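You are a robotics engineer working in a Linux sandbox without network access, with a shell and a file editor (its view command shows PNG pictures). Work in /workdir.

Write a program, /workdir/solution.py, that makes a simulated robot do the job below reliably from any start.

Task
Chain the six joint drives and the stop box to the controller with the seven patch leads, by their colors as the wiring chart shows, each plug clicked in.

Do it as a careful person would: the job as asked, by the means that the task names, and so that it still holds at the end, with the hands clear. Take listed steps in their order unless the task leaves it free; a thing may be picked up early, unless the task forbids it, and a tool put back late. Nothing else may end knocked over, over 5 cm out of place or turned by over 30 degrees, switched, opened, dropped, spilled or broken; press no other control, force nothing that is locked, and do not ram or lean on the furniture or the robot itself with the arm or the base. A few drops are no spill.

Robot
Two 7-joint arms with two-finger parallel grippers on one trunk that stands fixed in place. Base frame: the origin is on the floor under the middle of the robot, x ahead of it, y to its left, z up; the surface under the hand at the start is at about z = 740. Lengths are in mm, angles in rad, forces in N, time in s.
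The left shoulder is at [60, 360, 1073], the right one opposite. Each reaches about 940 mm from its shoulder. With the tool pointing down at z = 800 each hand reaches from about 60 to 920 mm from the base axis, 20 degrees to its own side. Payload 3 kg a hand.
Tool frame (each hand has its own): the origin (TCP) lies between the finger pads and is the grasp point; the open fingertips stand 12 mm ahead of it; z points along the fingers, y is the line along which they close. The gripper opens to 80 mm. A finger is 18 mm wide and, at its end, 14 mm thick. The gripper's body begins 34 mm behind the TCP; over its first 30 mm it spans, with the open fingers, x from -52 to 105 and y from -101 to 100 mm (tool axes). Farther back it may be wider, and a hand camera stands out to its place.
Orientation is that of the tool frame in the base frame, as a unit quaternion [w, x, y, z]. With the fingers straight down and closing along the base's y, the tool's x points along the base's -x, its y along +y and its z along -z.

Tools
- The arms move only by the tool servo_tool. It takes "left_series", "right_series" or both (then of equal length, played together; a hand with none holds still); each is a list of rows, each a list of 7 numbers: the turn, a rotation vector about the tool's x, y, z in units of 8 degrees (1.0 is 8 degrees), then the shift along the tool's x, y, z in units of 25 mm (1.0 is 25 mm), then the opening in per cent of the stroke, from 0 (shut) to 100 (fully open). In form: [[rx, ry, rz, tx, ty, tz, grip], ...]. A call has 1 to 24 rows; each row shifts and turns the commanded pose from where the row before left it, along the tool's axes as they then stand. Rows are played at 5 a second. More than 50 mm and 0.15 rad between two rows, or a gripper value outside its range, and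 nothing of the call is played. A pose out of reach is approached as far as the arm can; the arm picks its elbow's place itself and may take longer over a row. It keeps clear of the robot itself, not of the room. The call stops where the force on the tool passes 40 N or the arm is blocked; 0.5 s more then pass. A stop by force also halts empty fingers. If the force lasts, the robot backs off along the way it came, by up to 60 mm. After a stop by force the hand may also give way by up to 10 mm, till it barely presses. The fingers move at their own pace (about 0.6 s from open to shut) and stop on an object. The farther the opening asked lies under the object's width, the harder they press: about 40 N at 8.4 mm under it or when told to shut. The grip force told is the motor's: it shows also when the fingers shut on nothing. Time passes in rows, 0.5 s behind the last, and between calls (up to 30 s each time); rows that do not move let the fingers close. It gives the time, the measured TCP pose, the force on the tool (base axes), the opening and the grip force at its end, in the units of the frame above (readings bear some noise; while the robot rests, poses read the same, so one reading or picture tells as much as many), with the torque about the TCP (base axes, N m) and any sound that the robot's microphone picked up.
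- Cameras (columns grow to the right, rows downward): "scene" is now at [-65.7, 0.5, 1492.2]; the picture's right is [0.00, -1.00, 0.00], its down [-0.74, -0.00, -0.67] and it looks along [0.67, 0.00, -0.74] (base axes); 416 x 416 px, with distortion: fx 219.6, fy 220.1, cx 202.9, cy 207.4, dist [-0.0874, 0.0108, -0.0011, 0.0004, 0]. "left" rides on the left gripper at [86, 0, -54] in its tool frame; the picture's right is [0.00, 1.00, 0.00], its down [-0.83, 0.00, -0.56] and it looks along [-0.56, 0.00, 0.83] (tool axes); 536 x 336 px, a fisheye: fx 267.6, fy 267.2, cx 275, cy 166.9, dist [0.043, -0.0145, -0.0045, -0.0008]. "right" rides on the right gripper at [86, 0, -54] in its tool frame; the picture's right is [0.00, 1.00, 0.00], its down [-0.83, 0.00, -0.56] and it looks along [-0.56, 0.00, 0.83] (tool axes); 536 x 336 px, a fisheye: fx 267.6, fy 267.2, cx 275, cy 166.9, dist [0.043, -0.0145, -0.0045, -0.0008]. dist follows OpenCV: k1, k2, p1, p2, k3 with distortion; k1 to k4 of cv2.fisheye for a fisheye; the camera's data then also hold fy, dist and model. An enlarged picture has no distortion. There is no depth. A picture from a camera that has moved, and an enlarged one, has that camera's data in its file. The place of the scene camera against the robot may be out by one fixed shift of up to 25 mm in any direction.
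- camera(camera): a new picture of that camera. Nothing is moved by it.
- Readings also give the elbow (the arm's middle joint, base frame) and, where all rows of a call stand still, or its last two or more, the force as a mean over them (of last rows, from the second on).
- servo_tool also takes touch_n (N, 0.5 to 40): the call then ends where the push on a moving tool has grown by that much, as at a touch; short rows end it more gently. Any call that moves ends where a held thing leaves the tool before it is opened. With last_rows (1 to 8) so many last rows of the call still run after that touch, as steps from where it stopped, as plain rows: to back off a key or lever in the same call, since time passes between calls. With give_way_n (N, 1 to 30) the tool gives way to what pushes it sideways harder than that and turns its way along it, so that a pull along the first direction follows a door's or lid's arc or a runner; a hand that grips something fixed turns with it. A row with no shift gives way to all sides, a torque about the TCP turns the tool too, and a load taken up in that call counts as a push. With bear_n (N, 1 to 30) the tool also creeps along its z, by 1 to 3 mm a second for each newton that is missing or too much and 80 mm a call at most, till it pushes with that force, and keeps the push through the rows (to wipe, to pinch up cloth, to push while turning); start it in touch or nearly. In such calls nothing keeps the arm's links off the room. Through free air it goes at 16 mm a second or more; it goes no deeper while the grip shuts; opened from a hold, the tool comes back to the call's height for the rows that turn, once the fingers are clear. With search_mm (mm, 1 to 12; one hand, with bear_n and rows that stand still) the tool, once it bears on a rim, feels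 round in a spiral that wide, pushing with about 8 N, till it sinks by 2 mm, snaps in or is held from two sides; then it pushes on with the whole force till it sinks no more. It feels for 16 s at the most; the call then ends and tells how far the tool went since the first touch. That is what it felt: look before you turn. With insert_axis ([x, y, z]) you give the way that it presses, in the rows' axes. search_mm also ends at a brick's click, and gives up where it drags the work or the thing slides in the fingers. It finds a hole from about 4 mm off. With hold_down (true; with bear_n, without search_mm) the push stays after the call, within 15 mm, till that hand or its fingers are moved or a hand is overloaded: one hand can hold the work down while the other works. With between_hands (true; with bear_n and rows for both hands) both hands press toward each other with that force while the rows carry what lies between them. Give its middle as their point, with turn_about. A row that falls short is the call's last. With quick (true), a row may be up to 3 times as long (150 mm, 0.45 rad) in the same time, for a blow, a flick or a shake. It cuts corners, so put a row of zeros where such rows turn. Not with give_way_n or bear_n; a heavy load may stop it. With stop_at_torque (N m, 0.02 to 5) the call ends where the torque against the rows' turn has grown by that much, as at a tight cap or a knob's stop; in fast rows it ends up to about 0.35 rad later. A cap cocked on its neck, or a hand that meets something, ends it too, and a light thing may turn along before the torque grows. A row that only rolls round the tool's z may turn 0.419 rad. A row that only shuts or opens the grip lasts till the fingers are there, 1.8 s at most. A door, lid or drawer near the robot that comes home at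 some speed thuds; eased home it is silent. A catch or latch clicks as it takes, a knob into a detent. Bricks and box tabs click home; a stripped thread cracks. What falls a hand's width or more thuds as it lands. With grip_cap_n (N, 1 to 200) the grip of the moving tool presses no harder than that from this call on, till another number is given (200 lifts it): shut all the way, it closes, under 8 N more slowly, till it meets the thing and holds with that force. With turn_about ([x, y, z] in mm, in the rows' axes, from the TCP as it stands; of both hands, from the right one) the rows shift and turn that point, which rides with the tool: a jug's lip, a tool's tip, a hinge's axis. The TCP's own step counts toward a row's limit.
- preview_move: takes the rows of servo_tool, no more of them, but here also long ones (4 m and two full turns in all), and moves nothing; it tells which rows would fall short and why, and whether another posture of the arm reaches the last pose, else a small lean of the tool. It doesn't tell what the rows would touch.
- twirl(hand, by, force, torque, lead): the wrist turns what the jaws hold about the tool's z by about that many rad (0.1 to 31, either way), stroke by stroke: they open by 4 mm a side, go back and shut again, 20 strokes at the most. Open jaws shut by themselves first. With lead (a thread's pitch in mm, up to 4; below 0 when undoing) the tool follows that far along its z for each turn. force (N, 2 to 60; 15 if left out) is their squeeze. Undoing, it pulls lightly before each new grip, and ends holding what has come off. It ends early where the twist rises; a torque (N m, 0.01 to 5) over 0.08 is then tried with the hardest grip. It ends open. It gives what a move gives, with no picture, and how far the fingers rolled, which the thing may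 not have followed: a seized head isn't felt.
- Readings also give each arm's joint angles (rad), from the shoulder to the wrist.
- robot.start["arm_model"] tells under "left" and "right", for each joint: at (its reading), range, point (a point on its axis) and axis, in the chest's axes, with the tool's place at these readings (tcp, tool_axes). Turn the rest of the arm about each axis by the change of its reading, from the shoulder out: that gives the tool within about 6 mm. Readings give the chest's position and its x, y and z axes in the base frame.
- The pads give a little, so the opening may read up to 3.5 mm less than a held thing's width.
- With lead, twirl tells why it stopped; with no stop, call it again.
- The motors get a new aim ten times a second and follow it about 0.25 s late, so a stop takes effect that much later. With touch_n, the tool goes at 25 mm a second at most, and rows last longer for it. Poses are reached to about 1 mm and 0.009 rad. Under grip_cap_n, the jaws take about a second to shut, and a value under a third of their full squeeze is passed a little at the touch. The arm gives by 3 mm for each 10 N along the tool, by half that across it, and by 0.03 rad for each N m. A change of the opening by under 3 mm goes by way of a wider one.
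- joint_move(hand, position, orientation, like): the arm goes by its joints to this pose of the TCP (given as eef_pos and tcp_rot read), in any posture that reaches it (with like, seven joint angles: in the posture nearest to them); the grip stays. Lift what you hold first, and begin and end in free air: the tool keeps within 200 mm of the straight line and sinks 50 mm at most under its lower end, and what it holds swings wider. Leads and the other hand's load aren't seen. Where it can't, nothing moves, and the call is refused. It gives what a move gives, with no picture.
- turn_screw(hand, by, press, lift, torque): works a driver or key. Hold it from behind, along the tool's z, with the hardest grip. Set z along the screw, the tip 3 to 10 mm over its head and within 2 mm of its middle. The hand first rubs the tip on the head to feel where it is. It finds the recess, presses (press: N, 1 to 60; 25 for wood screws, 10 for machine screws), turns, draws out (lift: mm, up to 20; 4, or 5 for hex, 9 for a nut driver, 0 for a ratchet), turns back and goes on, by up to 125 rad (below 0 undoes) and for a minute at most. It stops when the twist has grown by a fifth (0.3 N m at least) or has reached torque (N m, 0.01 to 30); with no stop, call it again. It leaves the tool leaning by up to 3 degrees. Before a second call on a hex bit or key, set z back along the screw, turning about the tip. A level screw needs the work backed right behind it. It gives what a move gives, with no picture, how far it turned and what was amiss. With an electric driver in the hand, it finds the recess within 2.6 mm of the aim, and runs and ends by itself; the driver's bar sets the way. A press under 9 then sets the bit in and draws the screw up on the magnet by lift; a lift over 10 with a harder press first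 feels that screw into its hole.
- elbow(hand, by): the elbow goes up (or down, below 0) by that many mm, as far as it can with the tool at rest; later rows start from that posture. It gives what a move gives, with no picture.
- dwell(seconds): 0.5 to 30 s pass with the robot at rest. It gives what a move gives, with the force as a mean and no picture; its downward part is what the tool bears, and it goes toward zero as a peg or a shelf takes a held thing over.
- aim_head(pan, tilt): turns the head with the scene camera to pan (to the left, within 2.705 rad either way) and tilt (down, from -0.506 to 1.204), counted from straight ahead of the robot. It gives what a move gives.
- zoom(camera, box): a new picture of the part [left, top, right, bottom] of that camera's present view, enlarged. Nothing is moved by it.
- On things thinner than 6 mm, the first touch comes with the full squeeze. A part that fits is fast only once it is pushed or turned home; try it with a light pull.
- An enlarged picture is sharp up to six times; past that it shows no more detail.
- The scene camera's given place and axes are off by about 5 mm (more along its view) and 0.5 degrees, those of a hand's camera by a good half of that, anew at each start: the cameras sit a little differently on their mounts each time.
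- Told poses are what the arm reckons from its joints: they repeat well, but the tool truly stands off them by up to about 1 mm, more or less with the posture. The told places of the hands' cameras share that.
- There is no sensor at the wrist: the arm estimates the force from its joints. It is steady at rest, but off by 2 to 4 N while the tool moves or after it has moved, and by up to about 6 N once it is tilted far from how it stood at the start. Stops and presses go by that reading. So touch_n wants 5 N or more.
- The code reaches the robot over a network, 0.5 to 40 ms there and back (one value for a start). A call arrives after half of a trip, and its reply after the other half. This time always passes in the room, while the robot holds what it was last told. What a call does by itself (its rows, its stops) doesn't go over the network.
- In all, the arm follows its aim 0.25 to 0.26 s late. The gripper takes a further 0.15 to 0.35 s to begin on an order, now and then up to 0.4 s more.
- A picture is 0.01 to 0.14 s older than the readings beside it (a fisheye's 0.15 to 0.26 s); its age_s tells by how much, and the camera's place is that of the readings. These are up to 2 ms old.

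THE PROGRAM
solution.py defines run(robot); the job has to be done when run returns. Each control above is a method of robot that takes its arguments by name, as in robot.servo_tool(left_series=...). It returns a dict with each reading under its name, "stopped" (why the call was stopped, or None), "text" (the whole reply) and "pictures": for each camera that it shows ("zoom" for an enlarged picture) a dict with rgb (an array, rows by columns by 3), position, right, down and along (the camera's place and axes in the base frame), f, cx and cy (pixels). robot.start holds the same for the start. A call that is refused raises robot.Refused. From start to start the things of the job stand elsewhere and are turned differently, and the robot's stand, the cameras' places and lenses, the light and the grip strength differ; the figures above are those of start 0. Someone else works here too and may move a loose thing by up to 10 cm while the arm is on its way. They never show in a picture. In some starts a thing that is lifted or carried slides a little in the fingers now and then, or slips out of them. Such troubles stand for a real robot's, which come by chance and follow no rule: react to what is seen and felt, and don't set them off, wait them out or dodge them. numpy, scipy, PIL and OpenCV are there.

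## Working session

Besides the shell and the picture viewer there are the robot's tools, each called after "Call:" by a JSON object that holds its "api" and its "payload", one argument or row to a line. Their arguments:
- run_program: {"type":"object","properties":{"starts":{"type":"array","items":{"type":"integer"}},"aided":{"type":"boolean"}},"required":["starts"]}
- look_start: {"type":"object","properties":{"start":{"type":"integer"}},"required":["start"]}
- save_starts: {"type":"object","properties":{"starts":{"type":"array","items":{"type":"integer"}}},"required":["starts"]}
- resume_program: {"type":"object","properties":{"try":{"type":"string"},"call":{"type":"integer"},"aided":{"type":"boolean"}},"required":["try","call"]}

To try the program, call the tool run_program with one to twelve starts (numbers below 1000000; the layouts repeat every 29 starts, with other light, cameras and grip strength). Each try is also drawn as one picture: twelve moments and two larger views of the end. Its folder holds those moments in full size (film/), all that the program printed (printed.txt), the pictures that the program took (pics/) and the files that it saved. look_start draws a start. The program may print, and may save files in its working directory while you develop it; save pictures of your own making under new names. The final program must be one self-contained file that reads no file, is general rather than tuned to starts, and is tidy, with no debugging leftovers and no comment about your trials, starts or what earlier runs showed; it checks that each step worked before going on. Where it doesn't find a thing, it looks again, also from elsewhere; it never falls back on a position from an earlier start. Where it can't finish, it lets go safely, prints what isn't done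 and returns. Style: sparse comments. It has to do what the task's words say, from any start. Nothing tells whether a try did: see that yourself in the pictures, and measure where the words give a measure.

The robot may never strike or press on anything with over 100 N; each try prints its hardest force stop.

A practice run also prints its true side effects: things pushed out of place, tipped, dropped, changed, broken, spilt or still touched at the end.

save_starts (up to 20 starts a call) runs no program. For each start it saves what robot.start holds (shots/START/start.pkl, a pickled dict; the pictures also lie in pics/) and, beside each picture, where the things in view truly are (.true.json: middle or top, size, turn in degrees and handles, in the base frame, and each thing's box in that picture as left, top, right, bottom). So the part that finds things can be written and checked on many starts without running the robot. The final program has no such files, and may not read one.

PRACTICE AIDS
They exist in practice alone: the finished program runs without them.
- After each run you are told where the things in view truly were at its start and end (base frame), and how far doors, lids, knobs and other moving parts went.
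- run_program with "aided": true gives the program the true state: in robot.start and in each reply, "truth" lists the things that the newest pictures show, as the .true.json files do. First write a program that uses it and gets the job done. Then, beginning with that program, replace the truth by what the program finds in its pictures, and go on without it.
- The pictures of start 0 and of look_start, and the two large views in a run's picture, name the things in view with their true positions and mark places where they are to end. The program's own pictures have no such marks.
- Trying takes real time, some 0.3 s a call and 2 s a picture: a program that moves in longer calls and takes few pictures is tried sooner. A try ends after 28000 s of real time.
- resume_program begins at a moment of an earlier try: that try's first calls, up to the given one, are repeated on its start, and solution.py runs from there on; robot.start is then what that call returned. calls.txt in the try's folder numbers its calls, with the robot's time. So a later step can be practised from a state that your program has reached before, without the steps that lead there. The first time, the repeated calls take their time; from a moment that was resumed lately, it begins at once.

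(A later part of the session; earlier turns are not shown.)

```bash
cd /workdir; cat dev/p5_leads.py dev/p6_arm.py
```

```text
# ---------------------------------------------------------------- loose leads

def on_table(xy, heading):
    """A plug lying flat, in the rail's frame."""
    return Frame([xy[0], xy[1], 7 - SOCKET_HEIGHT], attitude(heading))


class Lead:
    """A lead on the table, in the rail's frame: its plugs (the left one first) and the points that it covers."""

    def __init__(self, top, colour, plugs, cable, merit, heap=False):
        self.colour, self.merit, self.heap = colour, merit, heap
        self.plugs = sorted(plugs, key=lambda plug: -sum(plug.p[:2] @ p.R[:2, 1] for p in plugs))
        along = np.arange(BOOT_END, TIP, 2.0)
        radius = np.where(along > 13, 6.0, np.where(along > -15, 8.0, 4.5)) * (1 + heap)
        self.points = np.vstack([p.out(patch(along, [0], [0]))[:, :2] for p in plugs] + [cable])
        self.radius = np.r_[np.tile(radius, len(plugs)), np.full(len(cable), CABLE_RADIUS)]
        self.cable = cable
        self.gaps = (1 - top.at(colour, self.points)) * (self.radius != 6.0) * top.at('seen', self.points) * (not heap)
        self.middle = self.points.mean(0)
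        self.tidy = False
        if len(plugs) == 2:
            left, right = self.plugs
            self.tidy = left.into(right.p)[1] < -22 and abs(wrap(left.yaw - right.yaw)) < 60 * DEG

    def lies_on(self, other):
        apart = np.linalg.norm(self.points[:, None] - other.points, axis=2)
        hides = other.gaps[(apart < self.radius[:, None]).any(0)].sum()
        return hides > self.gaps[(apart < other.radius).any(1)].sum() + 0.5

    def within(self, frame, low, high):
        """Which of its points reach into a rectangle of that frame."""
        local = frame.into(np.c_[self.points, np.full(len(self.points), frame.p[2])])[:, :2]
        return np.linalg.norm(local - np.clip(local, low, high), axis=1) < self.radius

    def plug_near(self, spot):
        return min(self.plugs, key=lambda plug: np.linalg.norm(plug.p - spot.p))

    def cable_spots(self):
        """Frames along the cable, each with its distance from the nearer plug."""
        for point in self.cable[2::5]:
            near = self.cable[np.linalg.norm(self.cable - point, axis=1) < 9]
            way = np.linalg.svd(near - near.mean(0))[2][0]
            spot = on_table(near.mean(0), np.arctan2(way[1], way[0]))
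            yield spot, np.linalg.norm(spot.p - self.plug_near(spot).p)


def leads_in(top):
    leads = []
    for colour in sorted(set(CHART)):
        found = [f for f in top.plugs(colour) if np.linalg.norm(top.slant(f[1])) < 1.1]
        plugs = [on_table(middle, heading) for _, middle, heading in found]
        cables = [ndimage.zoom(top.trace(colour, middle, heading), (2, 1), order=1) for _, middle, heading in found]
        pairs = []
        for i, cable in enumerate(cables):
            for j, plug in enumerate(plugs):
                apart = np.linalg.norm(cable[72:] - plug.out([BOOT_END, 0, 0])[:2], axis=1)
                if i != j and apart.min() < 12:
                    path = cable[:73 + apart.argmin()]
                    pairs.append((min(found[i][0], found[j][0]) + top.at(colour, path).mean(), i, j, path))
        free = set(range(len(plugs)))
        for merit, i, j, path in sorted(pairs, key=lambda pair: -pair[0]):
            if {i, j} <= free and merit > 1.1:
                free -= {i, j}
                leads.append(Lead(top, colour, [plugs[i], plugs[j]], path, merit + 1))
        for i in free:
            bare = np.cumsum(top.at('seen', cables[i]) - top.at('any', cables[i]) > 0.7)
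            shown = np.nonzero((top.at(colour, cables[i]) > 0.5) & (bare < 8))[0]
            if found[i][0] > 0.7 and len(shown) > 10:
                leads.append(Lead(top, colour, [plugs[i]], cables[i][:shown[-1] + 1], found[i][0]))
    for lead in leads:
        lead.merit -= 0.5 * np.linalg.norm(top.slant(lead.middle))
    return leads


def heaps_in(top, colour):
    """Leads whose plugs lie too close to be told apart: patches of that colour with a thick and a thin part."""
    mask = (top.maps[colour] > 0.6).astype(np.uint8)
    thick = cv2.distanceTransform(mask, cv2.DIST_L2, 5) * top.CELL
    ridge = (mask > 0) & (thick > ndimage.maximum_filter(thick, 3) - 0.5)
    count, labels = cv2.connectedComponents(cv2.dilate(mask, np.ones((3, 3), np.uint8)))
    for k in np.nonzero(np.bincount(labels[mask > 0], minlength=count) * top.CELL ** 2 > 900)[0]:
        head, thin = (top.grid[(labels == k) & part] for part in (thick > 6, ridge & (thick < 5)))
        if 4 < len(head) < 500 and np.linalg.norm(top.slant(head.mean(0))) < 1.1:
            apart = np.linalg.norm(thin - head.mean(0), axis=1)
            cable = thin[(apart > 28) & (apart < 150)]
            if len(cable) > 25 and np.mean(apart > 150) < 0.3:
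                x, y = head.mean(0) - cable.mean(0)
                merit = -np.linalg.norm(top.slant(head.mean(0)))
                yield Lead(top, colour, [on_table(head.mean(0), np.arctan2(y, x))], cable, merit, heap=True)


def merge_leads(leads):
    """Each lead once, from the picture that shows it best."""
    kept = []
    for lead in sorted(leads, key=lambda lead: -lead.merit):
        others = [k.points for k in kept if k.colour == lead.colour]
        if not others or np.mean(np.linalg.norm(lead.points[:, None] - np.vstack(others), axis=2).min(1) < 9) < 0.6:
            kept.append(lead)
    return kept


# ---------------------------------------------------------------- arms

class Trouble(Exception):
    """A step didn't work; the job lets go, looks again and goes on."""


def hand_points(width):
    """Points on the side of the hand that can meet things, in the tool frame."""
    corners = np.array([(30, -90), (76, -61), (96, -48), (110, -68), (90, -81)], float)
    camera = [(x, y, z) for a, b in zip(corners, corners[1:]) for x, z in np.linspace(a, b, 7) for y in (-13, 0, 13)]
    across = np.linspace(-100, 100, 26)
    fingers = [patch([-9, 0, 9], [s * (width / 2 + y) for y in ys], zs) for s in (1, -1)
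               for ys, zs in (((0, 7, 14), (12, 3, -6)), ((4, 12, 20), (-14,)), ((4, 15, 26), (-22, -30)))]
    return np.vstack([camera, patch(np.linspace(-20, 20, 6), across, [-34]), patch([-31, 31], across, [-60, -80, -100]),
                      patch([-52, -28], [-15, 0, 15], [-41, -80]), *fingers])


class Arm:
    UPPER, FORE = 326.6, 392.8
    CRAMPED = 395.0    # spare reach at which the arm is folded too far to work

    def __init__(self, robot, name):
        self.robot, self.name, self.side = robot, name, 1 if name == 'left' else -1
        start = robot.start
        self.read(start)
        self.aim, self.opening = self.tcp, 80.0
        self.lens = View(start['pictures'][name])
        self.mount = self.told = self.tcp.inverse() * self.lens.pose
        chest = Frame(start['chest position'], np.array(start['chest axes']).T)
        self.shoulder = chest.out(start['arm_model'][name]['point'][1])
        self.posture = None
        self.offset = np.zeros(3)    # of the sockets, as this arm has felt them

    def read(self, reply):
        w, x, y, z = reply[self.name + '_tcp_rot']
        self.tcp = Frame(reply[self.name + '_eef_pos'], Rotation.from_quat([x, y, z, w]).as_matrix())
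        self.width, self.joints = reply[self.name + '_width'], reply[self.name + '_joint angles']
        self.force = np.array(reply.get(self.name + '_mean force', reply[self.name + '_ft_force']))
        self.reply = reply

    def wrist(self, tcp):
        """From the shoulder to the wrist, along the tool's z and across it."""
        x, y, z = tcp.into(self.shoulder)
        return -z - 207, np.hypot(x, y) - 88

    def spare_reach(self, tcp):
        return self.UPPER + self.FORE - np.hypot(*self.wrist(tcp))

    def spare_bend(self, tcp):
        """How much farther the wrist could tip the fingers up."""
        along, across = self.wrist(tcp)
        span = np.hypot(along, across)
        cos = (self.FORE ** 2 + span ** 2 - self.UPPER ** 2) / (2 * self.FORE * span)
        return np.arctan2(across, along) - np.arccos(min(cos, 1)) + 0.34

    def reaches(self, tcp, margin):
        return margin < self.spare_reach(tcp) < self.CRAMPED and self.spare_bend(tcp) > 0

    def eased(self, tcp, pivot=(0, 0, 0)):
        """That pose, leaning less where the wrist can't bend so far."""
        for _ in range(60):
            if self.spare_bend(tcp) < 0:
                R = turn([0, -0.5 * DEG, 0])
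                tcp = tcp * Frame(pivot - R @ pivot, R)
        return tcp

    def twist(self, tcp):
        """About how far the wrist is rolled; it has room from -0.5 to 5 rad."""
        x, y, _ = tcp.out([0, 0, -207]) - self.shoulder
        return (self.side * (tcp.yaw - np.arctan2(y, x)) + 1.3) % (2 * np.pi) - 1.3

    def the_way_round(self, goals):
        """The goals, with a pose between any two that the wrist has to turn far for."""
        way = []
        for start, goal in zip([self.aim, *goals], goals):
            change = self.twist(goal) - self.twist(start)
            if abs(change) > 2:
                way.append(Frame((start.p + goal.p) / 2, turn(UP * self.side * change / 2) @ start.R))
            way.append(goal)
        return way

    def off(self, goal):
        """How far the tool is from a pose, a turn counted at 100 mm."""
        return np.linalg.norm(self.tcp.p - goal.p) + 100 * np.linalg.norm(rotvec(self.tcp.R.T @ goal.R))

    def play(self, rows, **options):
        series = [[*map(float, row), float(self.opening / 0.8)] for row in rows]
        self.read(self.robot.servo_tool(**{self.name + '_series': series}, **options))
        if self.reply['stopped'] or 'bear_n' in options:
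            self.aim = self.tcp
        return self.reply['stopped']

    def rows_through(self, goals, step):
        rows, goals = [], self.the_way_round(goals)
        for start, goal in zip([self.aim, *goals], goals):
            shift, twist = goal.p - start.p, rotvec(start.R.T @ goal.R)
            n = int(max(np.linalg.norm(shift) / step, np.linalg.norm(twist) / (step * 0.003))) + 1
            rows += [[*(twist / n / (8 * DEG)), *(shift / n / 25 @ start.R @ turn(twist * i / n))] for i in range(n)]
        return rows

    def can_follow(self, *goals):
        series = [[*map(float, row), 100.0] for row in self.rows_through(list(map(self.eased, goals)), 150)[:24]]
        reply = self.robot.preview_move(**{self.name + '_series': series})
        if 'fall short' in reply['text']: note('PREVIEW', reply['text'][:260])  #DEV
        return 'fall short' not in reply['text']

    def move(self, *goals, opening=None, step=48.0, settle=False, **options):
        """Straight lines through the goals; gives the reason if it was stopped."""
        self.opening = self.opening if opening is None else opening
        goals = list(map(self.eased, goals))
        rows = self.rows_through(goals, step) + [[0] * 6] * (2 * settle)
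        self.aim = goals[-1]
        for i in range(0, len(rows), 24):
            stopped = self.play(rows[i:i + 24], **options)
            if stopped:
                note(self.name, 'STOP', stopped[:150], self.tcp.p, self.force, 'w', self.width, self.reply.get('heard', ''))  #DEV
                return stopped
        note(self.name, 'at', self.aim.p, 'err', self.tcp.p - self.aim.p, rotvec(self.aim.R.T @ self.tcp.R) / DEG, 'F', self.force, 'w', self.width, 'j', np.array(self.joints), self.reply.get('heard', ''))  #DEV
        if self.off(self.aim) > 9:
            self.aim = self.tcp
        return None

    def go(self, *goals, **options):
        """A move that has to arrive."""
        stopped = self.move(*goals, **options)
        if stopped or self.off(self.eased(goals[-1])) > 9:
            raise Trouble(f'the {self.name} hand did not arrive ({stopped or "out of reach"})')

    def swing(self, goal):
        """By the joints, into the arm's usual posture; in free air only. Gives whether it got there."""
        x, y, z, w = map(float, Rotation.from_matrix(goal.R).as_quat())
        try:
            self.read(self.robot.joint_move(hand=self.name, position=goal.p.tolist(), orientation=[w, x, y, z],
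                                            like=self.posture))
        except self.robot.Refused as e:
            note('swing refused', e)  #DEV
            return False
        note(self.name, 'swing', self.tcp.p, self.off(goal), np.array(self.joints), self.reply['stopped'])  #DEV
        self.aim = self.tcp
        return self.off(goal) < 9

    @property
    def holding(self):
        return self.opening == 0 and self.width > 1.5

    @property
    def holds_plug(self):
        """By its two narrow sides."""
        return self.opening == 0 and abs(self.width - (PLUG_WIDTH - 0.8)) < 1.2

    def set_opening(self, opening, rows=1):
        self.opening = opening
        self.play([[0] * 6] * rows)
        note(self.name, 'opening', opening, 'w', self.width, 'F', self.force, self.reply['stopped'])  #DEV

    def look(self, point=None, size=336):
        """A picture of the hand's camera: all of it, or a square of size pixels round a point, enlarged."""
        if point is None:
            picture = self.robot.camera(camera=self.name)['pictures'][self.name]
        else:
            middle = self.lens.project(self.tcp.into(point), self.mount)
            corner = np.clip(np.round(middle - size / 2), 0, np.array(self.lens.light.shape[::-1]) - size)
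            box = [int(v) for v in (*corner, *(corner + size))]
            picture = self.robot.zoom(camera=self.name, box=box)['pictures']['zoom']
        view = View(picture)
        view.tcp = Frame(self.tcp.p, view.pose.R @ self.told.R.T)
        view.pose = view.tcp * self.mount
        view.fingers = finger_boxes(view.tcp, self.width)
        keep_view(self, view, picture)  #DEV
        return view

    def calibrate(self):
        views, widths = [], []
        for opening, size in ((80, 280), (20, 140)):
            self.set_opening(opening, 4)
            views.append(self.look(self.tcp.out([0, 0, 3]), size))
            widths.append(min(self.width, 80))
        mount = fit_mount(views, widths, self.told)
        self.mount = mount or self.mount
        note(self.name, 'mount', self.mount.p, 'told', self.told.p, mount is not None)  #DEV
        return mount is not None
```

```bash
cd /workdir; sed -n 1,300p dev/p7_job.py
```

```text
# ---------------------------------------------------------------- the job

LEANS = np.array([22, 32, 42]) * DEG    # of the fingers toward the rail; the more, the higher the hand's camera
CARRY_HEIGHT = 160.0                    # of the tool over the sockets, so that the other plug hangs clear
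GRIP_HEIGHT = 10.0                      # of the tool over a plug's axis
STRIP = 140.0                           # depth of the strip before the sockets that has to be clear
BLOCKED = 20.0                          # cost of a grip with a cable in the fingers' way; a plug counts twice
PATIENCE = 16                           # steps without a further plug in, after which the job is given up
RAIL_AXES = Frame([0, 0, 0], np.eye(3))
Grip = namedtuple('Grip', 'cost tcp opening spot on_cable')


class Job:
    def __init__(self, robot):
        self.robot = robot
        self.arms = [Arm(robot, 'left'), Arm(robot, 'right')]
        self.rail = None
        self.seated = [False] * (2 * len(CHART))
        self.leads, self.tops = [], []
        self.held = self.refuge = None    # the plug in the tool frame, and where it can be laid down
        self.doubtful = None              # the socket whose plug may be part of the way in
        self.setbacks, self.tried = 0, []    # since the last click: troubles, and the spots that were gripped

    # ---- places and ways

    def pose(self, x, y, z, yaw=0.0, lean=LEANS[0]):
        return self.rail * Frame([x, y, z], hand_axes(yaw, lean))

    def shifted(self, frame, x, y, z):
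        return Frame(frame.p + self.rail.R @ [x, y, z], frame.R)

    def home(self, index):
        """A plug that sits in that socket."""
        return self.rail * Frame([-13, SOCKET_Y[index], 0], np.eye(3))

    def plug_boxes(self, but=None):
        return [box for i, seated in enumerate(self.seated) if seated and i != but
                for box in ((self.home(i), [-15, -8, -7], [13, 8, 7]), (self.home(i), [-28, -4, -4], [-15, 4, 4]))]

    def room(self, tcp, opening):
        """How far the hand, coming from above, stays from the modules, the seated plugs and the table."""
        table = (self.rail, [-2000, -2000, -500], [2000, 2000, -SOCKET_HEIGHT])
        plugs = [(frame, [*low[:2], -SOCKET_HEIGHT], high) for frame, low, high in self.plug_boxes()]
        return clearance(tcp.out(hand_points(opening)), module_boxes(self.rail) + plugs + [table])

    def raised(self, tcp, height=CARRY_HEIGHT):
        return Frame([*tcp.p[:2], max(tcp.p[2], self.rail.p[2] + height)], tcp.R)

    def nearest_arm(self, tcp):
        return max(self.arms, key=lambda arm: min(arm.spare_reach(tcp), 25) - arm.off(tcp) / 100)

    def make_way(self, arm, goals):
        other = self.arms[arm.side > 0]
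        aside = Frame([540, 500 * other.side, 1130], hand_axes(0.5 * other.side, LEANS[0]))
        if min(arm.side * (goal.p[1] - other.aim.p[1]) for goal in (arm.aim, *goals)) < 400 and other.off(aside) > 20:
            self.follow(other, aside)

    def travel(self, arm, *goals, **options):
        self.make_way(arm, goals)
        self.follow(arm, *goals, **options)

    def follow(self, arm, *goals, then=(), **options):
        """Up, across and down, in a posture that also reaches the poses to come."""
        way = [*map(self.raised, goals), goals[-1]]
        if not arm.holding or not arm.can_follow(self.raised(arm.aim), *way, *then):
            if arm.off(self.raised(arm.aim)) > 9:
                arm.move(self.raised(arm.aim))
            if arm.holding:
                x, y, _ = self.rail.into(arm.aim.p)
                arm.move(Frame(self.rail.out([min(x, -150), y, CARRY_HEIGHT + 40]), way[0].R), step=30)
            x, _, z = self.rail.into(arm.tcp.p)
            free = z > (45 if x < -250 and not arm.holding else CARRY_HEIGHT - 15)
            if not (free and arm.swing(arm.aim if arm.holding else way[0])) and arm.holding:
                raise Trouble(f'the {arm.name} arm found no way to carry the lead')
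        arm.go(self.raised(arm.aim), *way, **options)

    def approach(self, arm, *goals, **options):
        """Straight to a goal that is near, else by way of the carrying height."""
        self.make_way(arm, goals)
        near = arm.off(goals[0]) < 220 and abs(arm.twist(goals[0]) - arm.twist(arm.aim)) < 1
        (arm.go if near else partial(self.follow, arm))(*goals, **options)

    # ---- looking

    def get_ready(self):
        for arm in self.arms:
            arm.go(*(Frame([560, 300 * arm.side, 1050], axes)
                     for axes in (hand_axes(arm.side * np.pi / 2, 0), hand_axes(0, 20 * DEG))))
            arm.posture = arm.joints
        for x, y, z in ((620, -40, 990), (560, -40, 1060), (600, 110, 1030), (600, -190, 1030)):
            for arm in sorted(self.arms, key=lambda arm: -arm.side * y):
                arm.move(Frame([x, y + 210 * arm.side, z], hand_axes(0, LEANS[-1])), opening=80, settle=True)
            for arm in self.arms:
                if arm.mount is arm.told:
                    arm.calibrate()
            views = [arm.look() for arm in self.arms]
            rail, score = locate_rail(views)
            rail, matched = fit_sockets(views, rail, list(range(len(SOCKET_Y))), 8, 0.02)
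            note('rail', rail.p, rail.yaw, score, matched)  #DEV
            if score > 0.75 and matched >= 5:
                self.rail = rail
                return
        raise Trouble('the rail with the modules was not found')

    def top_of(self, view, low, high, height=7.0):
        boxes = [(frame, np.array(a) - 3, np.array(b) + 3) for frame, a, b in self.plug_boxes()]
        boxes += [(self.home(i), [-80, -6, -8], [-26, 6, 3]) for i, seated in enumerate(self.seated)
                  if seated and self.seated[i ^ 1]]
        return Top(view, self.rail, view.fingers + module_boxes(self.rail) + boxes, low, high, height)

    def survey(self):
        """Finds the loose leads, each hand over its half of the table; from elsewhere after a trouble."""
        x, y = ((0, 0), (50, 45), (-50, -45), (70, -45), (-70, 45))[self.setbacks % 5]
        for arm in sorted(self.arms, key=lambda arm: arm.side * arm.aim.p[1]):
            post = self.pose(x - 270, y - 300 + 205 * arm.side, 335)
            if arm.off(post) > 9:
                with suppress(Trouble):
                    self.follow(arm, post, opening=80, settle=True)
        self.tops = [self.top_of(arm.look((arm.tcp * arm.mount).out([0, 0, 400])), [-500, -830], [0, 210])
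                     for arm in self.arms]
        self.leads = merge_leads([lead for top in self.tops for lead in leads_in(top)])
        for colour in set(CHART):
            loose = sum(c == colour and not any(self.seated[2 * k:2 * k + 2]) for k, c in enumerate(CHART))
            if sum(lead.colour == colour for lead in self.leads) < loose:
                self.leads = merge_leads(self.leads + [heap for top in self.tops for heap in heaps_in(top, colour)])
        keep_survey(self)  #DEV

    def best_fit(self, view, colour, guess, spread, turns, but=None):
        boxes = view.fingers + module_boxes(self.rail) + self.plug_boxes(but)
        best = guess, 0.0
        for roll, dip in turns:
            fit = fit_plug(view, colour, guess.nudged([0, 0, 0, roll, dip, 0]), spread, boxes)
            best = fit if fit[1] > best[1] else best
            if best[1] > 0.96:
                break
        keep_fit(self, view, best, boxes)  #DEV
        return best if best[1] > 0.6 else (guess, 0.0)

    def sight_plug(self, arm, lead, plug):
        """The plug's pose from close by, if the lead still lies as it did."""
        middle = np.mean([p.p for p in lead.plugs + [plug]], axis=0)
        for back, lean in ((80, 22), (50, 8), (25, -5)):
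            post = self.pose(min(middle[0] - back, -105), middle[1], 70, 0, lean * DEG)
            if arm.spare_reach(post) < arm.CRAMPED - 15:
                break
        self.travel(arm, post, opening=34, settle=True)
        view = arm.look(self.rail.out(middle), 230)
        top = self.top_of(view, middle[:2] - 90, middle[:2] + 90)
        found = [on_table(xy, heading) for _, xy, heading in top.plugs(lead.colour)]

        def again(p):
            return [f for f in found if np.linalg.norm(f.p - p.p) < 12 and abs(wrap(f.yaw - p.yaw)) < 0.6]

        visible = [p for p in lead.plugs if top.at('seen', p.out(patch([-26, 0, 26], [-9, 9], [0]))[:, :2]).min() > 0.9]
        if not again(plug) or (lead.tidy and not all(again(p) for p in visible)):
            raise Trouble(f'the {lead.colour} lead is no longer where it was')
        seen, _ = self.best_fit(view, lead.colour, self.rail * again(plug)[0], [6, 6, 2.5, 0.15, 0.15, 0.2],
                                [(0, 0), (0.3, 0), (-0.3, 0), (0, 0.2)])
        seen = self.rail.inverse() * seen
        for other in self.leads:
            other.points += (seen.p - plug.p)[:2]
        return seen

    def sight_held(self, arm, colour):
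        """Measures how the plug sits in the fingers."""
        if not arm.holds_plug:
            raise Trouble('the plug is not held by its sides')
        view = arm.look(arm.tcp.out(self.held.p), 190)

        def contrast(plug):
            points, n, px = colour_outline(view, plug, view.fingers)
            uv, image = view.project(plug.out(points)), view.colours[colour]
            return np.sum(sample(image, uv - 1.5 * px * n) - sample(image, uv + 1.5 * px * n))

        guess = max(((view.tcp * self.held).nudged([x, 0, 0, 0, 0, 0]) for x in np.arange(-16, 16.1, 2)), key=contrast)
        plug, quality = self.best_fit(view, colour, guess, [10, 0.6, 6, 0.02, 0.3, 0.03],
                                      [(0, dip) for dip in (0, 0.2, -0.2, 0.5, -0.5)])
        if quality < 0.75:
            raise Trouble('the held plug was not seen well')
        self.held = view.tcp.inverse() * plug

    def sight_free_end(self, arm, index, expected):
        """The free plug of a lead whose other plug is in, as a lead with the cable next to that plug."""
        colour, y = CHART[index // 2], expected.p[1]
        others = [plug.p[:2] for lead in self.leads if self.setbacks for plug in lead.plugs]
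        for dx, dy, z in ((0, 0, 55), (-40, -40, 95), (-40, 50, 95), (-90, 0, 120)):
            self.approach(arm, self.pose(dx - 105, y + dy, z, 0, LEANS[1]), opening=36, settle=True)
            view = arm.look(self.rail.out([dx / 2 - 45, y, -30]), 240 - dx // 2)
            top = self.top_of(view, [-220, y - 130], [20, y + 160], 12)
            for _, xy, heading in sorted(top.plugs(colour), key=lambda f: np.linalg.norm(f[1] - expected.p[:2])):
                far = np.linalg.norm(xy - expected.p[:2]) > 55
                if (far and not self.setbacks) or any(np.linalg.norm(xy - other) < 15 for other in others):
                    continue
                guess = self.rail * Frame([*xy, top.z], attitude(heading, 0.25))
                plug, quality = self.best_fit(view, colour, guess, [6, 6, 6, 0.3, 0.25, 0.2],
                                              [(0.15, 0), (0, -0.2), (-0.2, 0), (0.45, 0.2)])
                if quality > 0.75 - 0.05 * self.setbacks:
                    cable = ndimage.zoom(top.trace(colour, xy, heading)[:12], (2, 1), order=1)
                    return Lead(top, colour, [self.rail.inverse() * plug], cable, quality)
        raise Trouble(f'the free plug for {SOCKET_NAMES[index]} was not found')

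    # ---- gripping

    def cheapest_grip(self, arm, lead, choices, on_cable):
        """The best of (cost, what is gripped, where, opening, lean) that the hand can get at, or None."""
        best = None
        for cost, thing, spot, opening, lean in sorted(choices, key=lambda choice: choice[0]):
            if best and cost >= best.cost:
                break
            lowest = 12 * np.cos(lean) + 9 * np.sin(lean) - SOCKET_HEIGHT
            height = lowest if on_cable else max(spot.p[2], 7 - SOCKET_HEIGHT) + GRIP_HEIGHT
            for other in self.leads:
                under = other.within(spot, [-14, -opening / 2 - 16], [14, opening / 2 + 16])
                if other is lead:
                    under &= np.abs(thing.into(np.c_[other.points, 0 * other.radius])[:, 1]) + other.radius > 11.5
                if under.any():
                    cost += BLOCKED * (1 + np.any(other.radius[under] > 4))
                    height = height if on_cable else max(height, 10.7 + GRIP_HEIGHT - SOCKET_HEIGHT)
            tcp = self.pose(*spot.p[:2], height, spot.yaw, lean)
            twist = arm.twist(tcp)
            cost += 18 * max(-0.3 - twist, 0) + max(twist - 1.7, 0) + 12 * self.tries_at(thing)
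            if ((not best or cost < best.cost) and -1 < twist < 4.5 and arm.reaches(tcp, 15)
                    and self.room(self.shifted(tcp, 0, 0, 2 * on_cable), opening) > 1.5):
                best = Grip(cost, tcp, opening, thing, on_cable)
        return best

    def tries_at(self, thing):
        return sum(np.linalg.norm((thing.p - spot.p)[:2]) < 10 for spot in self.tried)

    def plug_grip(self, arm, lead, plug, any_way):
        """With any_way, also a grip that is no good for plugging in."""
        stances = [(2 * i, lean, 0) for i, lean in enumerate(LEANS)]
        if any_way:
            stances += [(2, 5 * DEG, 0), (4, 5 * DEG, np.pi), (5, LEANS[0], np.pi), (7, LEANS[2], np.pi)]
        choices = [(cost + abs(off) / 4 + (back - 2) / 2 + (opening < 30), plug,
                    Frame(plug.out([-back - 4 * lean, 0, 0]), attitude(plug.yaw + flip + off * DEG)), opening, lean)
                   for (cost, lean, flip), off, back, opening in product(stances, (0, 10, -10, 20, -20), (2, 6, 10), (34, 24))
                   if opening > 30 or abs(off) <= 10]
        return self.cheapest_grip(arm, lead, choices, False)

    def cable_grip(self, arm, lead):
        choices = [(14 + abs(apart - 48) / 6 + abs(off) / 5 + lean / (12 * DEG), spot,
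                    spot.nudged([0, off, 0, 0, 0, flip]), 22, lean)
                   for (spot, apart), off, flip, lean
                   in product(lead.cable_spots(), (0, 5, -5), (0, np.pi), (5 * DEG, LEANS[0], LEANS[2]))]
        return self.cheapest_grip(arm, lead, choices, True)

    def take(self, arm, grip, plug, sink=0.0):
        """Comes down and shuts; with sink, first presses the plug level by that much in a light grip."""
        start = self.shifted(grip.tcp, 0, 0, sink)
        above = self.shifted(start, -5 * (self.rail.into(start.p)[0] > -70), 0, 22)
        self.approach(arm, self.shifted(above, 0, 0, 35), above, opening=grip.opening, step=30)
        if not arm.move(self.shifted(start, 0, 0, 4 * grip.on_cable), step=5, touch_n=14) and grip.on_cable:
            arm.move(start, step=1, touch_n=6)
        if arm.off(start) > 6:
            raise Trouble('the fingers met something on their way down')
        if sink:
            arm.set_opening(PLUG_WIDTH - 1.2)
            arm.move(grip.tcp, step=3)
        arm.set_opening(0)
        if not (arm.holding and arm.width < 13 if grip.on_cable else arm.holds_plug):
            raise Trouble('the fingers did not get a good hold')
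        held = arm.tcp.inverse() * self.rail * plug
        x, y = unit(held.R[:, 0] * [1, 0, 1]), np.array([0, np.sign(held.R[1, 1]), 0])
        self.held = held if grip.on_cable else Frame(held.p * [1, 0, 1], np.c_[x, y, np.cross(x, y)])

    def pick_up(self, arm, lead, grip, any_way):
        """Lifts a loose lead, having chosen a place where it can be laid down."""
        plug = lead.plug_near(grip.spot)
        refuge = self.free_place(arm, lead, plug, grip)
        try:
            if not grip.on_cable:
                plug = self.sight_plug(arm, lead, plug)
                better = self.plug_grip(arm, lead, plug, any_way)
                if not better or better.cost > max(grip.cost + 10, BLOCKED):
                    raise Trouble(f'the fingers have no room at the {lead.colour} plug')
                grip = better
            note('grip plan', grip.cost, grip.tcp.p, grip.opening, 'cable', grip.on_cable, 'yaw', grip.tcp.yaw / DEG, 'lean', np.arccos(-grip.tcp.R[2, 2]) / DEG, 'room', self.room(grip.tcp, grip.opening))  #DEV
            self.take(arm, grip, plug)
        finally:
            self.tried.append(grip.spot)
        self.refuge = refuge
        clear = self.shifted(arm.aim, np.clip(-55 - max(p.p[0] for p in lead.plugs), -25, 0), 0, 12)
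        arm.go(clear, self.raised(clear), step=25)

    def let_go(self, arm, *way):
        arm.set_opening(60 if way else min(arm.width + 13, 80))
        self.held = self.refuge = None
        arm.go(*way, self.shifted(way[-1] if way else arm.aim, -15, 0, 45), step=25)

    def lay_down(self, arm, side=0):
        """Coming from a side spreads the plugs; leaving that way lays over a loop that stands on edge."""
        level = arm.eased(self.rail * self.refuge * self.held.inverse())
        level.p += UP * max(1.0, 1.5 - self.room(level, arm.width))
        if arm.off(level) > 110:
            self.travel(arm, self.shifted(level, *((20, 0, 60) if arm.holds_plug else (65, 60 * side, 130))), step=36)
        arm.go(self.shifted(level, 0, 25 * side, 8), self.shifted(level, 0, 0, 8), step=15)
        arm.move(level, step=4, touch_n=10)
```

```bash
cd /workdir; sed -n 301,600p dev/p7_job.py; cat dev/ed.py
```

```text
        self.let_go(arm, *(self.shifted(arm.aim, 0, y * side, 15) for y in (0, 75, 50) if side))

    # ---- clearing the way

    def free_place(self, arm, lead, plug, grip):
        """Where that plug can be laid with its lead behind the strip, clear of all else."""
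        side = np.clip(plug.into([*lead.middle, 0])[1], -26, 26)
        low, high = np.array([-115, side - 64]), np.array([40, side + 64])
        hold = (self.rail * on_table(plug.p, plug.yaw)).inverse() * grip.tcp
        user, best = self.user_of(lead), (np.inf, on_table(plug.p, plug.yaw))
        for x, y, _ in patch(np.arange(-STRIP - 45, -345, -15), np.arange(-5, -665, -12) - side, [0]):
            place = on_table((x, y), 0)
            tcp = self.rail * place * hold
            cost = 0.15 * np.hypot(x - plug.p[0], y - plug.p[1]) - 0.3 * x + 30 * self.tries_at(place)
            spare = user.spare_reach(self.pose(x, y, 17 - SOCKET_HEIGHT))
            cost += 2 * max(70 - spare, spare + 40 - user.CRAMPED, 0)
            if cost < best[0] and 35 < arm.spare_reach(tcp) < arm.CRAMPED and -0.6 < arm.twist(tcp) < 4.5:
                cost += sum(40 * other.within(place, low, high).sum() + other.within(place, low - 20, high + 20).sum() / 2
                            for other in self.leads if other is not lead)
                best = min(best, (cost, place), key=lambda option: option[0])
        return best[1]

    def user_of(self, lead):
        """The arm that is to plug that lead in."""
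        waiting = [k for k, colour in enumerate(CHART) if colour == lead.colour and not self.seated[2 * k]] or [0]
        rank = sum(other.colour == lead.colour and other.middle[1] > lead.middle[1] for other in self.leads)
        tcp = self.pose(-17, SOCKET_Y[2 * waiting[min(rank, len(waiting) - 1)]], 10)
        return max(self.arms, key=lambda arm: arm.spare_reach(tcp))

    def put_aside(self, lead):
        """Lays a lead, or what lies on it, down afresh in a free place."""
        for _ in self.leads:
            lead = next((other for other in self.leads if other is not lead and other.lies_on(lead)), lead)
        options = []
        for arm in self.arms:
            grips = [self.plug_grip(arm, lead, plug, True) for plug in lead.plugs if not lead.heap]
            for rank, grip in enumerate(grips + [self.cable_grip(arm, lead)]):
                if grip:
                    cost = grip.cost + rank + 16 * (len(lead.plugs) < 2 and not grip.on_cable)
                    options.append((cost - min(arm.spare_reach(grip.tcp), 100) / 30, arm, grip))
        if not options:
            raise Trouble(f'no hand can get at a {lead.colour} lead')
        _, arm, grip = min(options, key=lambda option: option[0])
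        note('PARK', lead.colour, arm.name, grip.spot.p, grip.spot.yaw / DEG, 'cable' * grip.on_cable, grip.cost)  #DEV
        self.pick_up(arm, lead, grip, True)
        note('  to', self.refuge.p)  #DEV
        plug = lead.plug_near(grip.spot)
        self.lay_down(arm, grip.on_cable * np.copysign(1, (lead.middle - grip.spot.p[:2]) @ plug.R[:2, 1]))

    def in_the_way(self, lead, index):
        y = SOCKET_Y[index & ~1]
        return lead.within(RAIL_AXES, [-STRIP, y - 125], [0, y + 35]).any()

    # ---- plugging in

    def latched(self, arm, index):
        """Tries the held plug with a light pull; a loose one comes out."""
        stopped = arm.move(self.shifted(arm.aim, -16, 0, 0), step=4, touch_n=12)
        return bool(stopped) and arm.holding and self.home(index).into(arm.tcp.out(self.held.p))[0] > -6

    def insert(self, arm, index):
        """Pushes the held plug into its socket till it clicks."""
        home = self.shifted(self.home(index), *arm.offset)
        ahead = self.rail.R[:, 0]
        for search in (5, 7, 9):
            arm.go(self.shifted(home, -45, 0, 0) * self.held.inverse(), step=25, settle=True)
            self.sight_held(arm, CHART[index // 2])
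            level = self.shifted(home, -20, 0, 0) * self.held.inverse()
            goal = self.shifted(arm.eased(level, self.held.out([TIP - 6, 0, 0])), 20, 0, 0)
            tilt = np.linalg.norm(rotvec(goal.R.T @ level.R))
            note('held', self.held.p, 'lean', np.arcsin(level.R[:, 2] @ ahead) / DEG, 'room', self.room(goal, 29), 'TILT' * bool(tilt > 0.005), tilt / DEG)  #DEV
            if self.room(goal, 29) < 0.5 or level.R[:, 2] @ ahead > np.sin(54 * DEG) or tilt > 8 * DEG:
                raise Trouble('the plug sits badly in the fingers')
            arm.go(self.shifted(goal, -24, 0, 0), step=10)
            self.doubtful = index
            arm.move(self.shifted(goal, -16, 0, 0), step=5, touch_n=8)
            for push in ({'bear_n': 20, 'search_mm': search}, {'bear_n': 30}):
                if not arm.holding:
                    raise Trouble('the plug slipped out of the fingers')
                arm.play([[0] * 6] * 8, insert_axis=(ahead @ arm.aim.R).tolist(), **push)
                reached = (arm.tcp.p - goal.p) @ self.rail.R
                clicked = 'snap' in str(arm.reply.get('heard')) and reached[0] > -4
                note('PUSH' if clicked else 'NOCLICK', index, 'reached', reached, 'heard', arm.reply.get('heard'), 'went', [v for k, v in arm.reply.items() if 'went' in k], str(arm.reply['stopped'])[30:70], 'F', arm.force, 'w', arm.width)  #DEV
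                if clicked or not -9 < reached[0] < 4:
                    break
            if clicked and tilt < 2 * DEG:
                arm.offset[1:] += 0.6 * np.clip(reached[1:], -4, 4)
            if clicked or self.latched(arm, index):
                self.seated[index], self.doubtful = True, None
                return self.let_go(arm)
        raise Trouble(f'the plug did not click into {SOCKET_NAMES[index]}')

    def first_plug(self, index):
        """One step toward a lead's first plug: puts a lead aside, or plugs this one in."""
        colour, y = CHART[index // 2], SOCKET_Y[index]
        self.survey()
        goal = self.pose(-17, y, GRIP_HEIGHT)
        options = []
        for lead in self.leads:
            if lead.colour == colour:
                covered = any(other.lies_on(lead) for other in self.leads if other is not lead)
                cost = 25 * covered - 15 * (lead.points[:, 0].max() > -STRIP) - 0.02 * lead.middle[1]
                options.append((cost + 40 + 100 * (len(lead.plugs) < 2), lead, None, None))
                for arm in self.arms if lead.tidy else []:
                    grip = arm.spare_reach(goal) > 30 and self.plug_grip(arm, lead, lead.plugs[0], False)
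                    if grip and grip.cost < BLOCKED:
                        spare = min(arm.spare_reach(goal), arm.spare_reach(grip.tcp), 120)
                        options.append((cost + grip.cost - spare / 20, lead, arm, grip))
        if not options:
            raise Trouble(f'no loose {colour} lead was found')
        _, lead, arm, grip = min(options, key=lambda option: option[0])
        for other in self.leads:
            if other is not lead and (self.in_the_way(other, index) or other.lies_on(lead)):
                return self.put_aside(other)
        if arm is None:
            return self.put_aside(lead)
        note('LEAD', index // 2, lead.colour, arm.name, lead.plugs[0].p, lead.plugs[0].yaw / DEG)  #DEV
        self.pick_up(arm, lead, grip, False)
        inserted = self.home(index) * self.held.inverse()
        over = self.raised(self.shifted(inserted, -45, 0, 0))
        way = [over]
        if any(self.seated) and lead.plugs[0].p[1] > y:
            way.insert(0, self.shifted(over, -90, 0, 0))
        self.travel(arm, *way, then=[self.shifted(inserted, x, 0, 0) for x in (-45, 15)], step=40)
        self.insert(arm, index)

    def free_end_grip(self, arm, plug):
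        """A grip close to the rail, on a plug that will lie flat once it is pressed."""
        grips = []
        for back, yaw, up in product((2, 5, 8, 11, 14), np.arange(-16, 17, 8) * DEG, (0, 2)):
            tcp = arm.eased(self.pose(*plug.out([-back, 0, GRIP_HEIGHT + 0.3 + up]), yaw, LEANS[-1]))
            askew = abs(wrap(yaw - plug.yaw))
            if askew < 0.7 and self.room(tcp, 36) > 1.5 and arm.spare_reach(tcp) > 0:
                gap = clearance(tcp.out(hand_points(36)), self.plug_boxes())
                grips.append(Grip(back + 2 * up + 8 * askew + 1.5 * max(7 - gap, 0), tcp, 36, plug, False))
        return min(grips, key=lambda grip: grip.cost, default=None)

    def second_plug(self, index):
        """One step toward a lead's second plug: clears or shifts it, or plugs it in."""
        if self.setbacks:
            self.inspect([index ^ 1])
            if not self.seated[index ^ 1]:
                return
            self.survey()
            self.leads = [lead for lead in self.leads if len(lead.plugs) == 2]
            for other in self.leads:
                if self.in_the_way(other, index):
                    return self.put_aside(other)
        handy = on_table((-42, SOCKET_Y[index ^ 1] + (-62 if index % 2 else 62)), 0)
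        arm = self.nearest_arm(self.pose(-30, handy.p[1] - 10, 17 - SOCKET_HEIGHT, 0.15, LEANS[-1]))
        end = self.sight_free_end(arm, index, handy)
        plug = end.plugs[0]
        dip = max(-plug.R[2, 0], 0)
        flat = on_table(plug.p[:2] + 10 * dip * plug.R[:2, 0], plug.yaw)
        grip = self.free_end_grip(arm, flat)
        if not grip or self.tries_at(flat) % 3 == 2:
            self.leads = [end]
            anyhow = [g for g in (self.plug_grip(arm, end, flat, True), self.cable_grip(arm, end)) if g]
            grip = min(anyhow, key=lambda grip: grip.cost, default=None)
            if not grip:
                raise Trouble(f'the free plug for {SOCKET_NAMES[index]} lies out of reach')
            note('SHIFT', index, 'plug', plug.p - [0, SOCKET_Y[index - 1], 0], plug.yaw / DEG, 'cable' * grip.on_cable, grip.cost)  #DEV
            self.tried.append(grip.spot)
            self.take(arm, grip, flat)
            self.refuge = handy
            arm.go(self.shifted(arm.aim, min(-48 - flat.p[0], 0), 0, 4), step=10)
            return self.lay_down(arm)
        note('second', index, 'plug', plug.p - [0, SOCKET_Y[index - 1], 0], plug.yaw / DEG, 'cost', grip.cost, 'tcp', self.rail.into(grip.tcp.p), 'yaw', grip.tcp.yaw / DEG)  #DEV
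        self.tried.append(flat)
        self.take(arm, grip, flat, min(12 * dip, 4) if dip > 0.12 else 0)
        self.refuge = handy
        arm.go(self.shifted(arm.aim, min(-48 - flat.p[0], 0), 0, 2), step=10)
        self.insert(arm, index)

    # ---- checking

    def inspect(self, indices):
        """Looks which of these sockets hold a plug, and deals with one that isn't all the way in."""
        found = {}
        for x, y, z in ((-110, 0, 75), (-95, -30, 55), (-120, 30, 55)):
            missing = [i for i in indices if i not in found]
            if missing:
                middle = SOCKET_Y[missing].mean()
                post = self.pose(x, middle + y, z, 0, LEANS[1])
                arm = max(self.arms, key=lambda arm: arm.spare_reach(post))
                self.approach(arm, post, opening=60, settle=True)
                view = arm.look(self.rail.out([-20, middle, 0]), 320)
            for i in missing:
                for out in (0, 5, 10):
                    plug, quality = self.best_fit(view, CHART[i // 2], self.shifted(self.home(i), -out, 0, 0),
                                                  [6, 2, 0.5, 0.02, 0.02, 0.02], [(0, 0)], i)
                    if quality > found.get(i, (None, 0))[1]:
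                        found[i] = plug, quality
                    if quality > 0.85:
                        break
        self.doubtful = None
        for i in indices:
            self.seated[i] = i in found and self.home(i).into(found[i][0].p)[0] > -3
            note('inspect' if self.seated[i] else 'NOT HOME', i, *((float(found[i][1]), self.home(i).into(found[i][0].p)) if i in found else ()))  #DEV
        for i in found:
            if not self.seated[i]:
                self.doubtful, plug = i, self.rail.inverse() * found[i][0]
                grip = Grip(0, self.pose(*plug.out([-3, 0, GRIP_HEIGHT])), 28, plug, False)
                arm = self.nearest_arm(grip.tcp)
                self.take(arm, grip, plug)
                self.seated[i] = self.latched(arm, i)
                self.refuge = on_table((-42, SOCKET_Y[i] - 15), 0)
                self.let_go(arm) if self.seated[i] else self.insert(arm, i)
                self.doubtful = None

    # ---- the whole

    def recover(self):
        """Lays down what is held and takes the hands up."""
        for arm in self.arms:
            with suppress(Trouble):
                if arm.holding and self.refuge:
                    self.lay_down(arm)
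            if arm.holding and self.refuge:
                x, y, z = self.rail.into(arm.tcp.p)
                arm.move(*(Frame(self.rail.out([min(x, -100), y, height]), arm.tcp.R)
                           for height in (z, 22 - SOCKET_HEIGHT)), step=12, touch_n=10)
            if arm.opening == 0 or arm.aim.p[2] < self.rail.p[2] + 40:
                arm.set_opening(max(arm.opening, min(arm.width + 13, 80)))
                arm.move(self.shifted(arm.aim, -15, 0, 60), step=20)
        self.held = self.refuge = None

    def next_step(self):
        """Does one step; gives True once every plug has been seen to sit home."""
        if self.doubtful is not None:
            self.inspect([self.doubtful])
        elif all(self.seated):
            for group in np.array_split(np.arange(len(self.seated)), 4)[::-1]:
                self.inspect(group.tolist())
            return all(self.seated)
        else:
            waiting = [i for i, seated in enumerate(self.seated) if not seated]
            index = next((i for i in waiting if self.seated[i ^ 1]), waiting[0])
            (self.second_plug if self.seated[index ^ 1] else self.first_plug)(index)
        return False

    def work(self):
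        """Gives None when the job is done, else the last trouble."""
        most, steps, last = 0, 0, 'it made no headway'
        while steps < PATIENCE:
            try:
                if self.next_step():
                    return None
            except (Trouble, self.robot.Refused) as trouble:
                note('TROUBLE', trouble)  #DEV
                self.setbacks, last = self.setbacks + 1, str(trouble)
                self.recover()
            steps += 1
            if sum(self.seated) > most:
                most, steps, self.setbacks, self.tried = sum(self.seated), 0, 0, []
        return last

    def withdraw(self):
        for arm in sorted(self.arms, key=lambda arm: arm.aim.p[2]):
            with suppress(Trouble):
                self.follow(arm, Frame([520, 330 * arm.side, 1100], hand_axes(0, LEANS[0])), opening=80)


def run(robot):
    job = Job(robot)
    dev_start(job)  #DEV
    try:
        job.get_ready()
    except Trouble as trouble:
        print(f'No lead is plugged in: {trouble}.')
        return
    trouble = job.work()
    job.withdraw()
    if trouble:
        empty = [name for name, seated in zip(SOCKET_NAMES, job.seated) if not seated]
        print(f'Not done ({trouble}). ' + (f'No plug is clicked into {", ".join(empty)}.' if empty else
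                                           'The plugs could not all be checked.'))
    else:
        print('All seven leads are clicked in.')
A='/workdir/dev/p6_arm.py'; J='/workdir/dev/p7_job.py'; P='/workdir/dev/p4_plugs.py'; L='/workdir/dev/p5_leads.py'
def sub(path,a,b):
    s=open(path).read(); assert s.count(a)==1,(a,s.count(a)); open(path,'w').write(s.replace(a,b))
```

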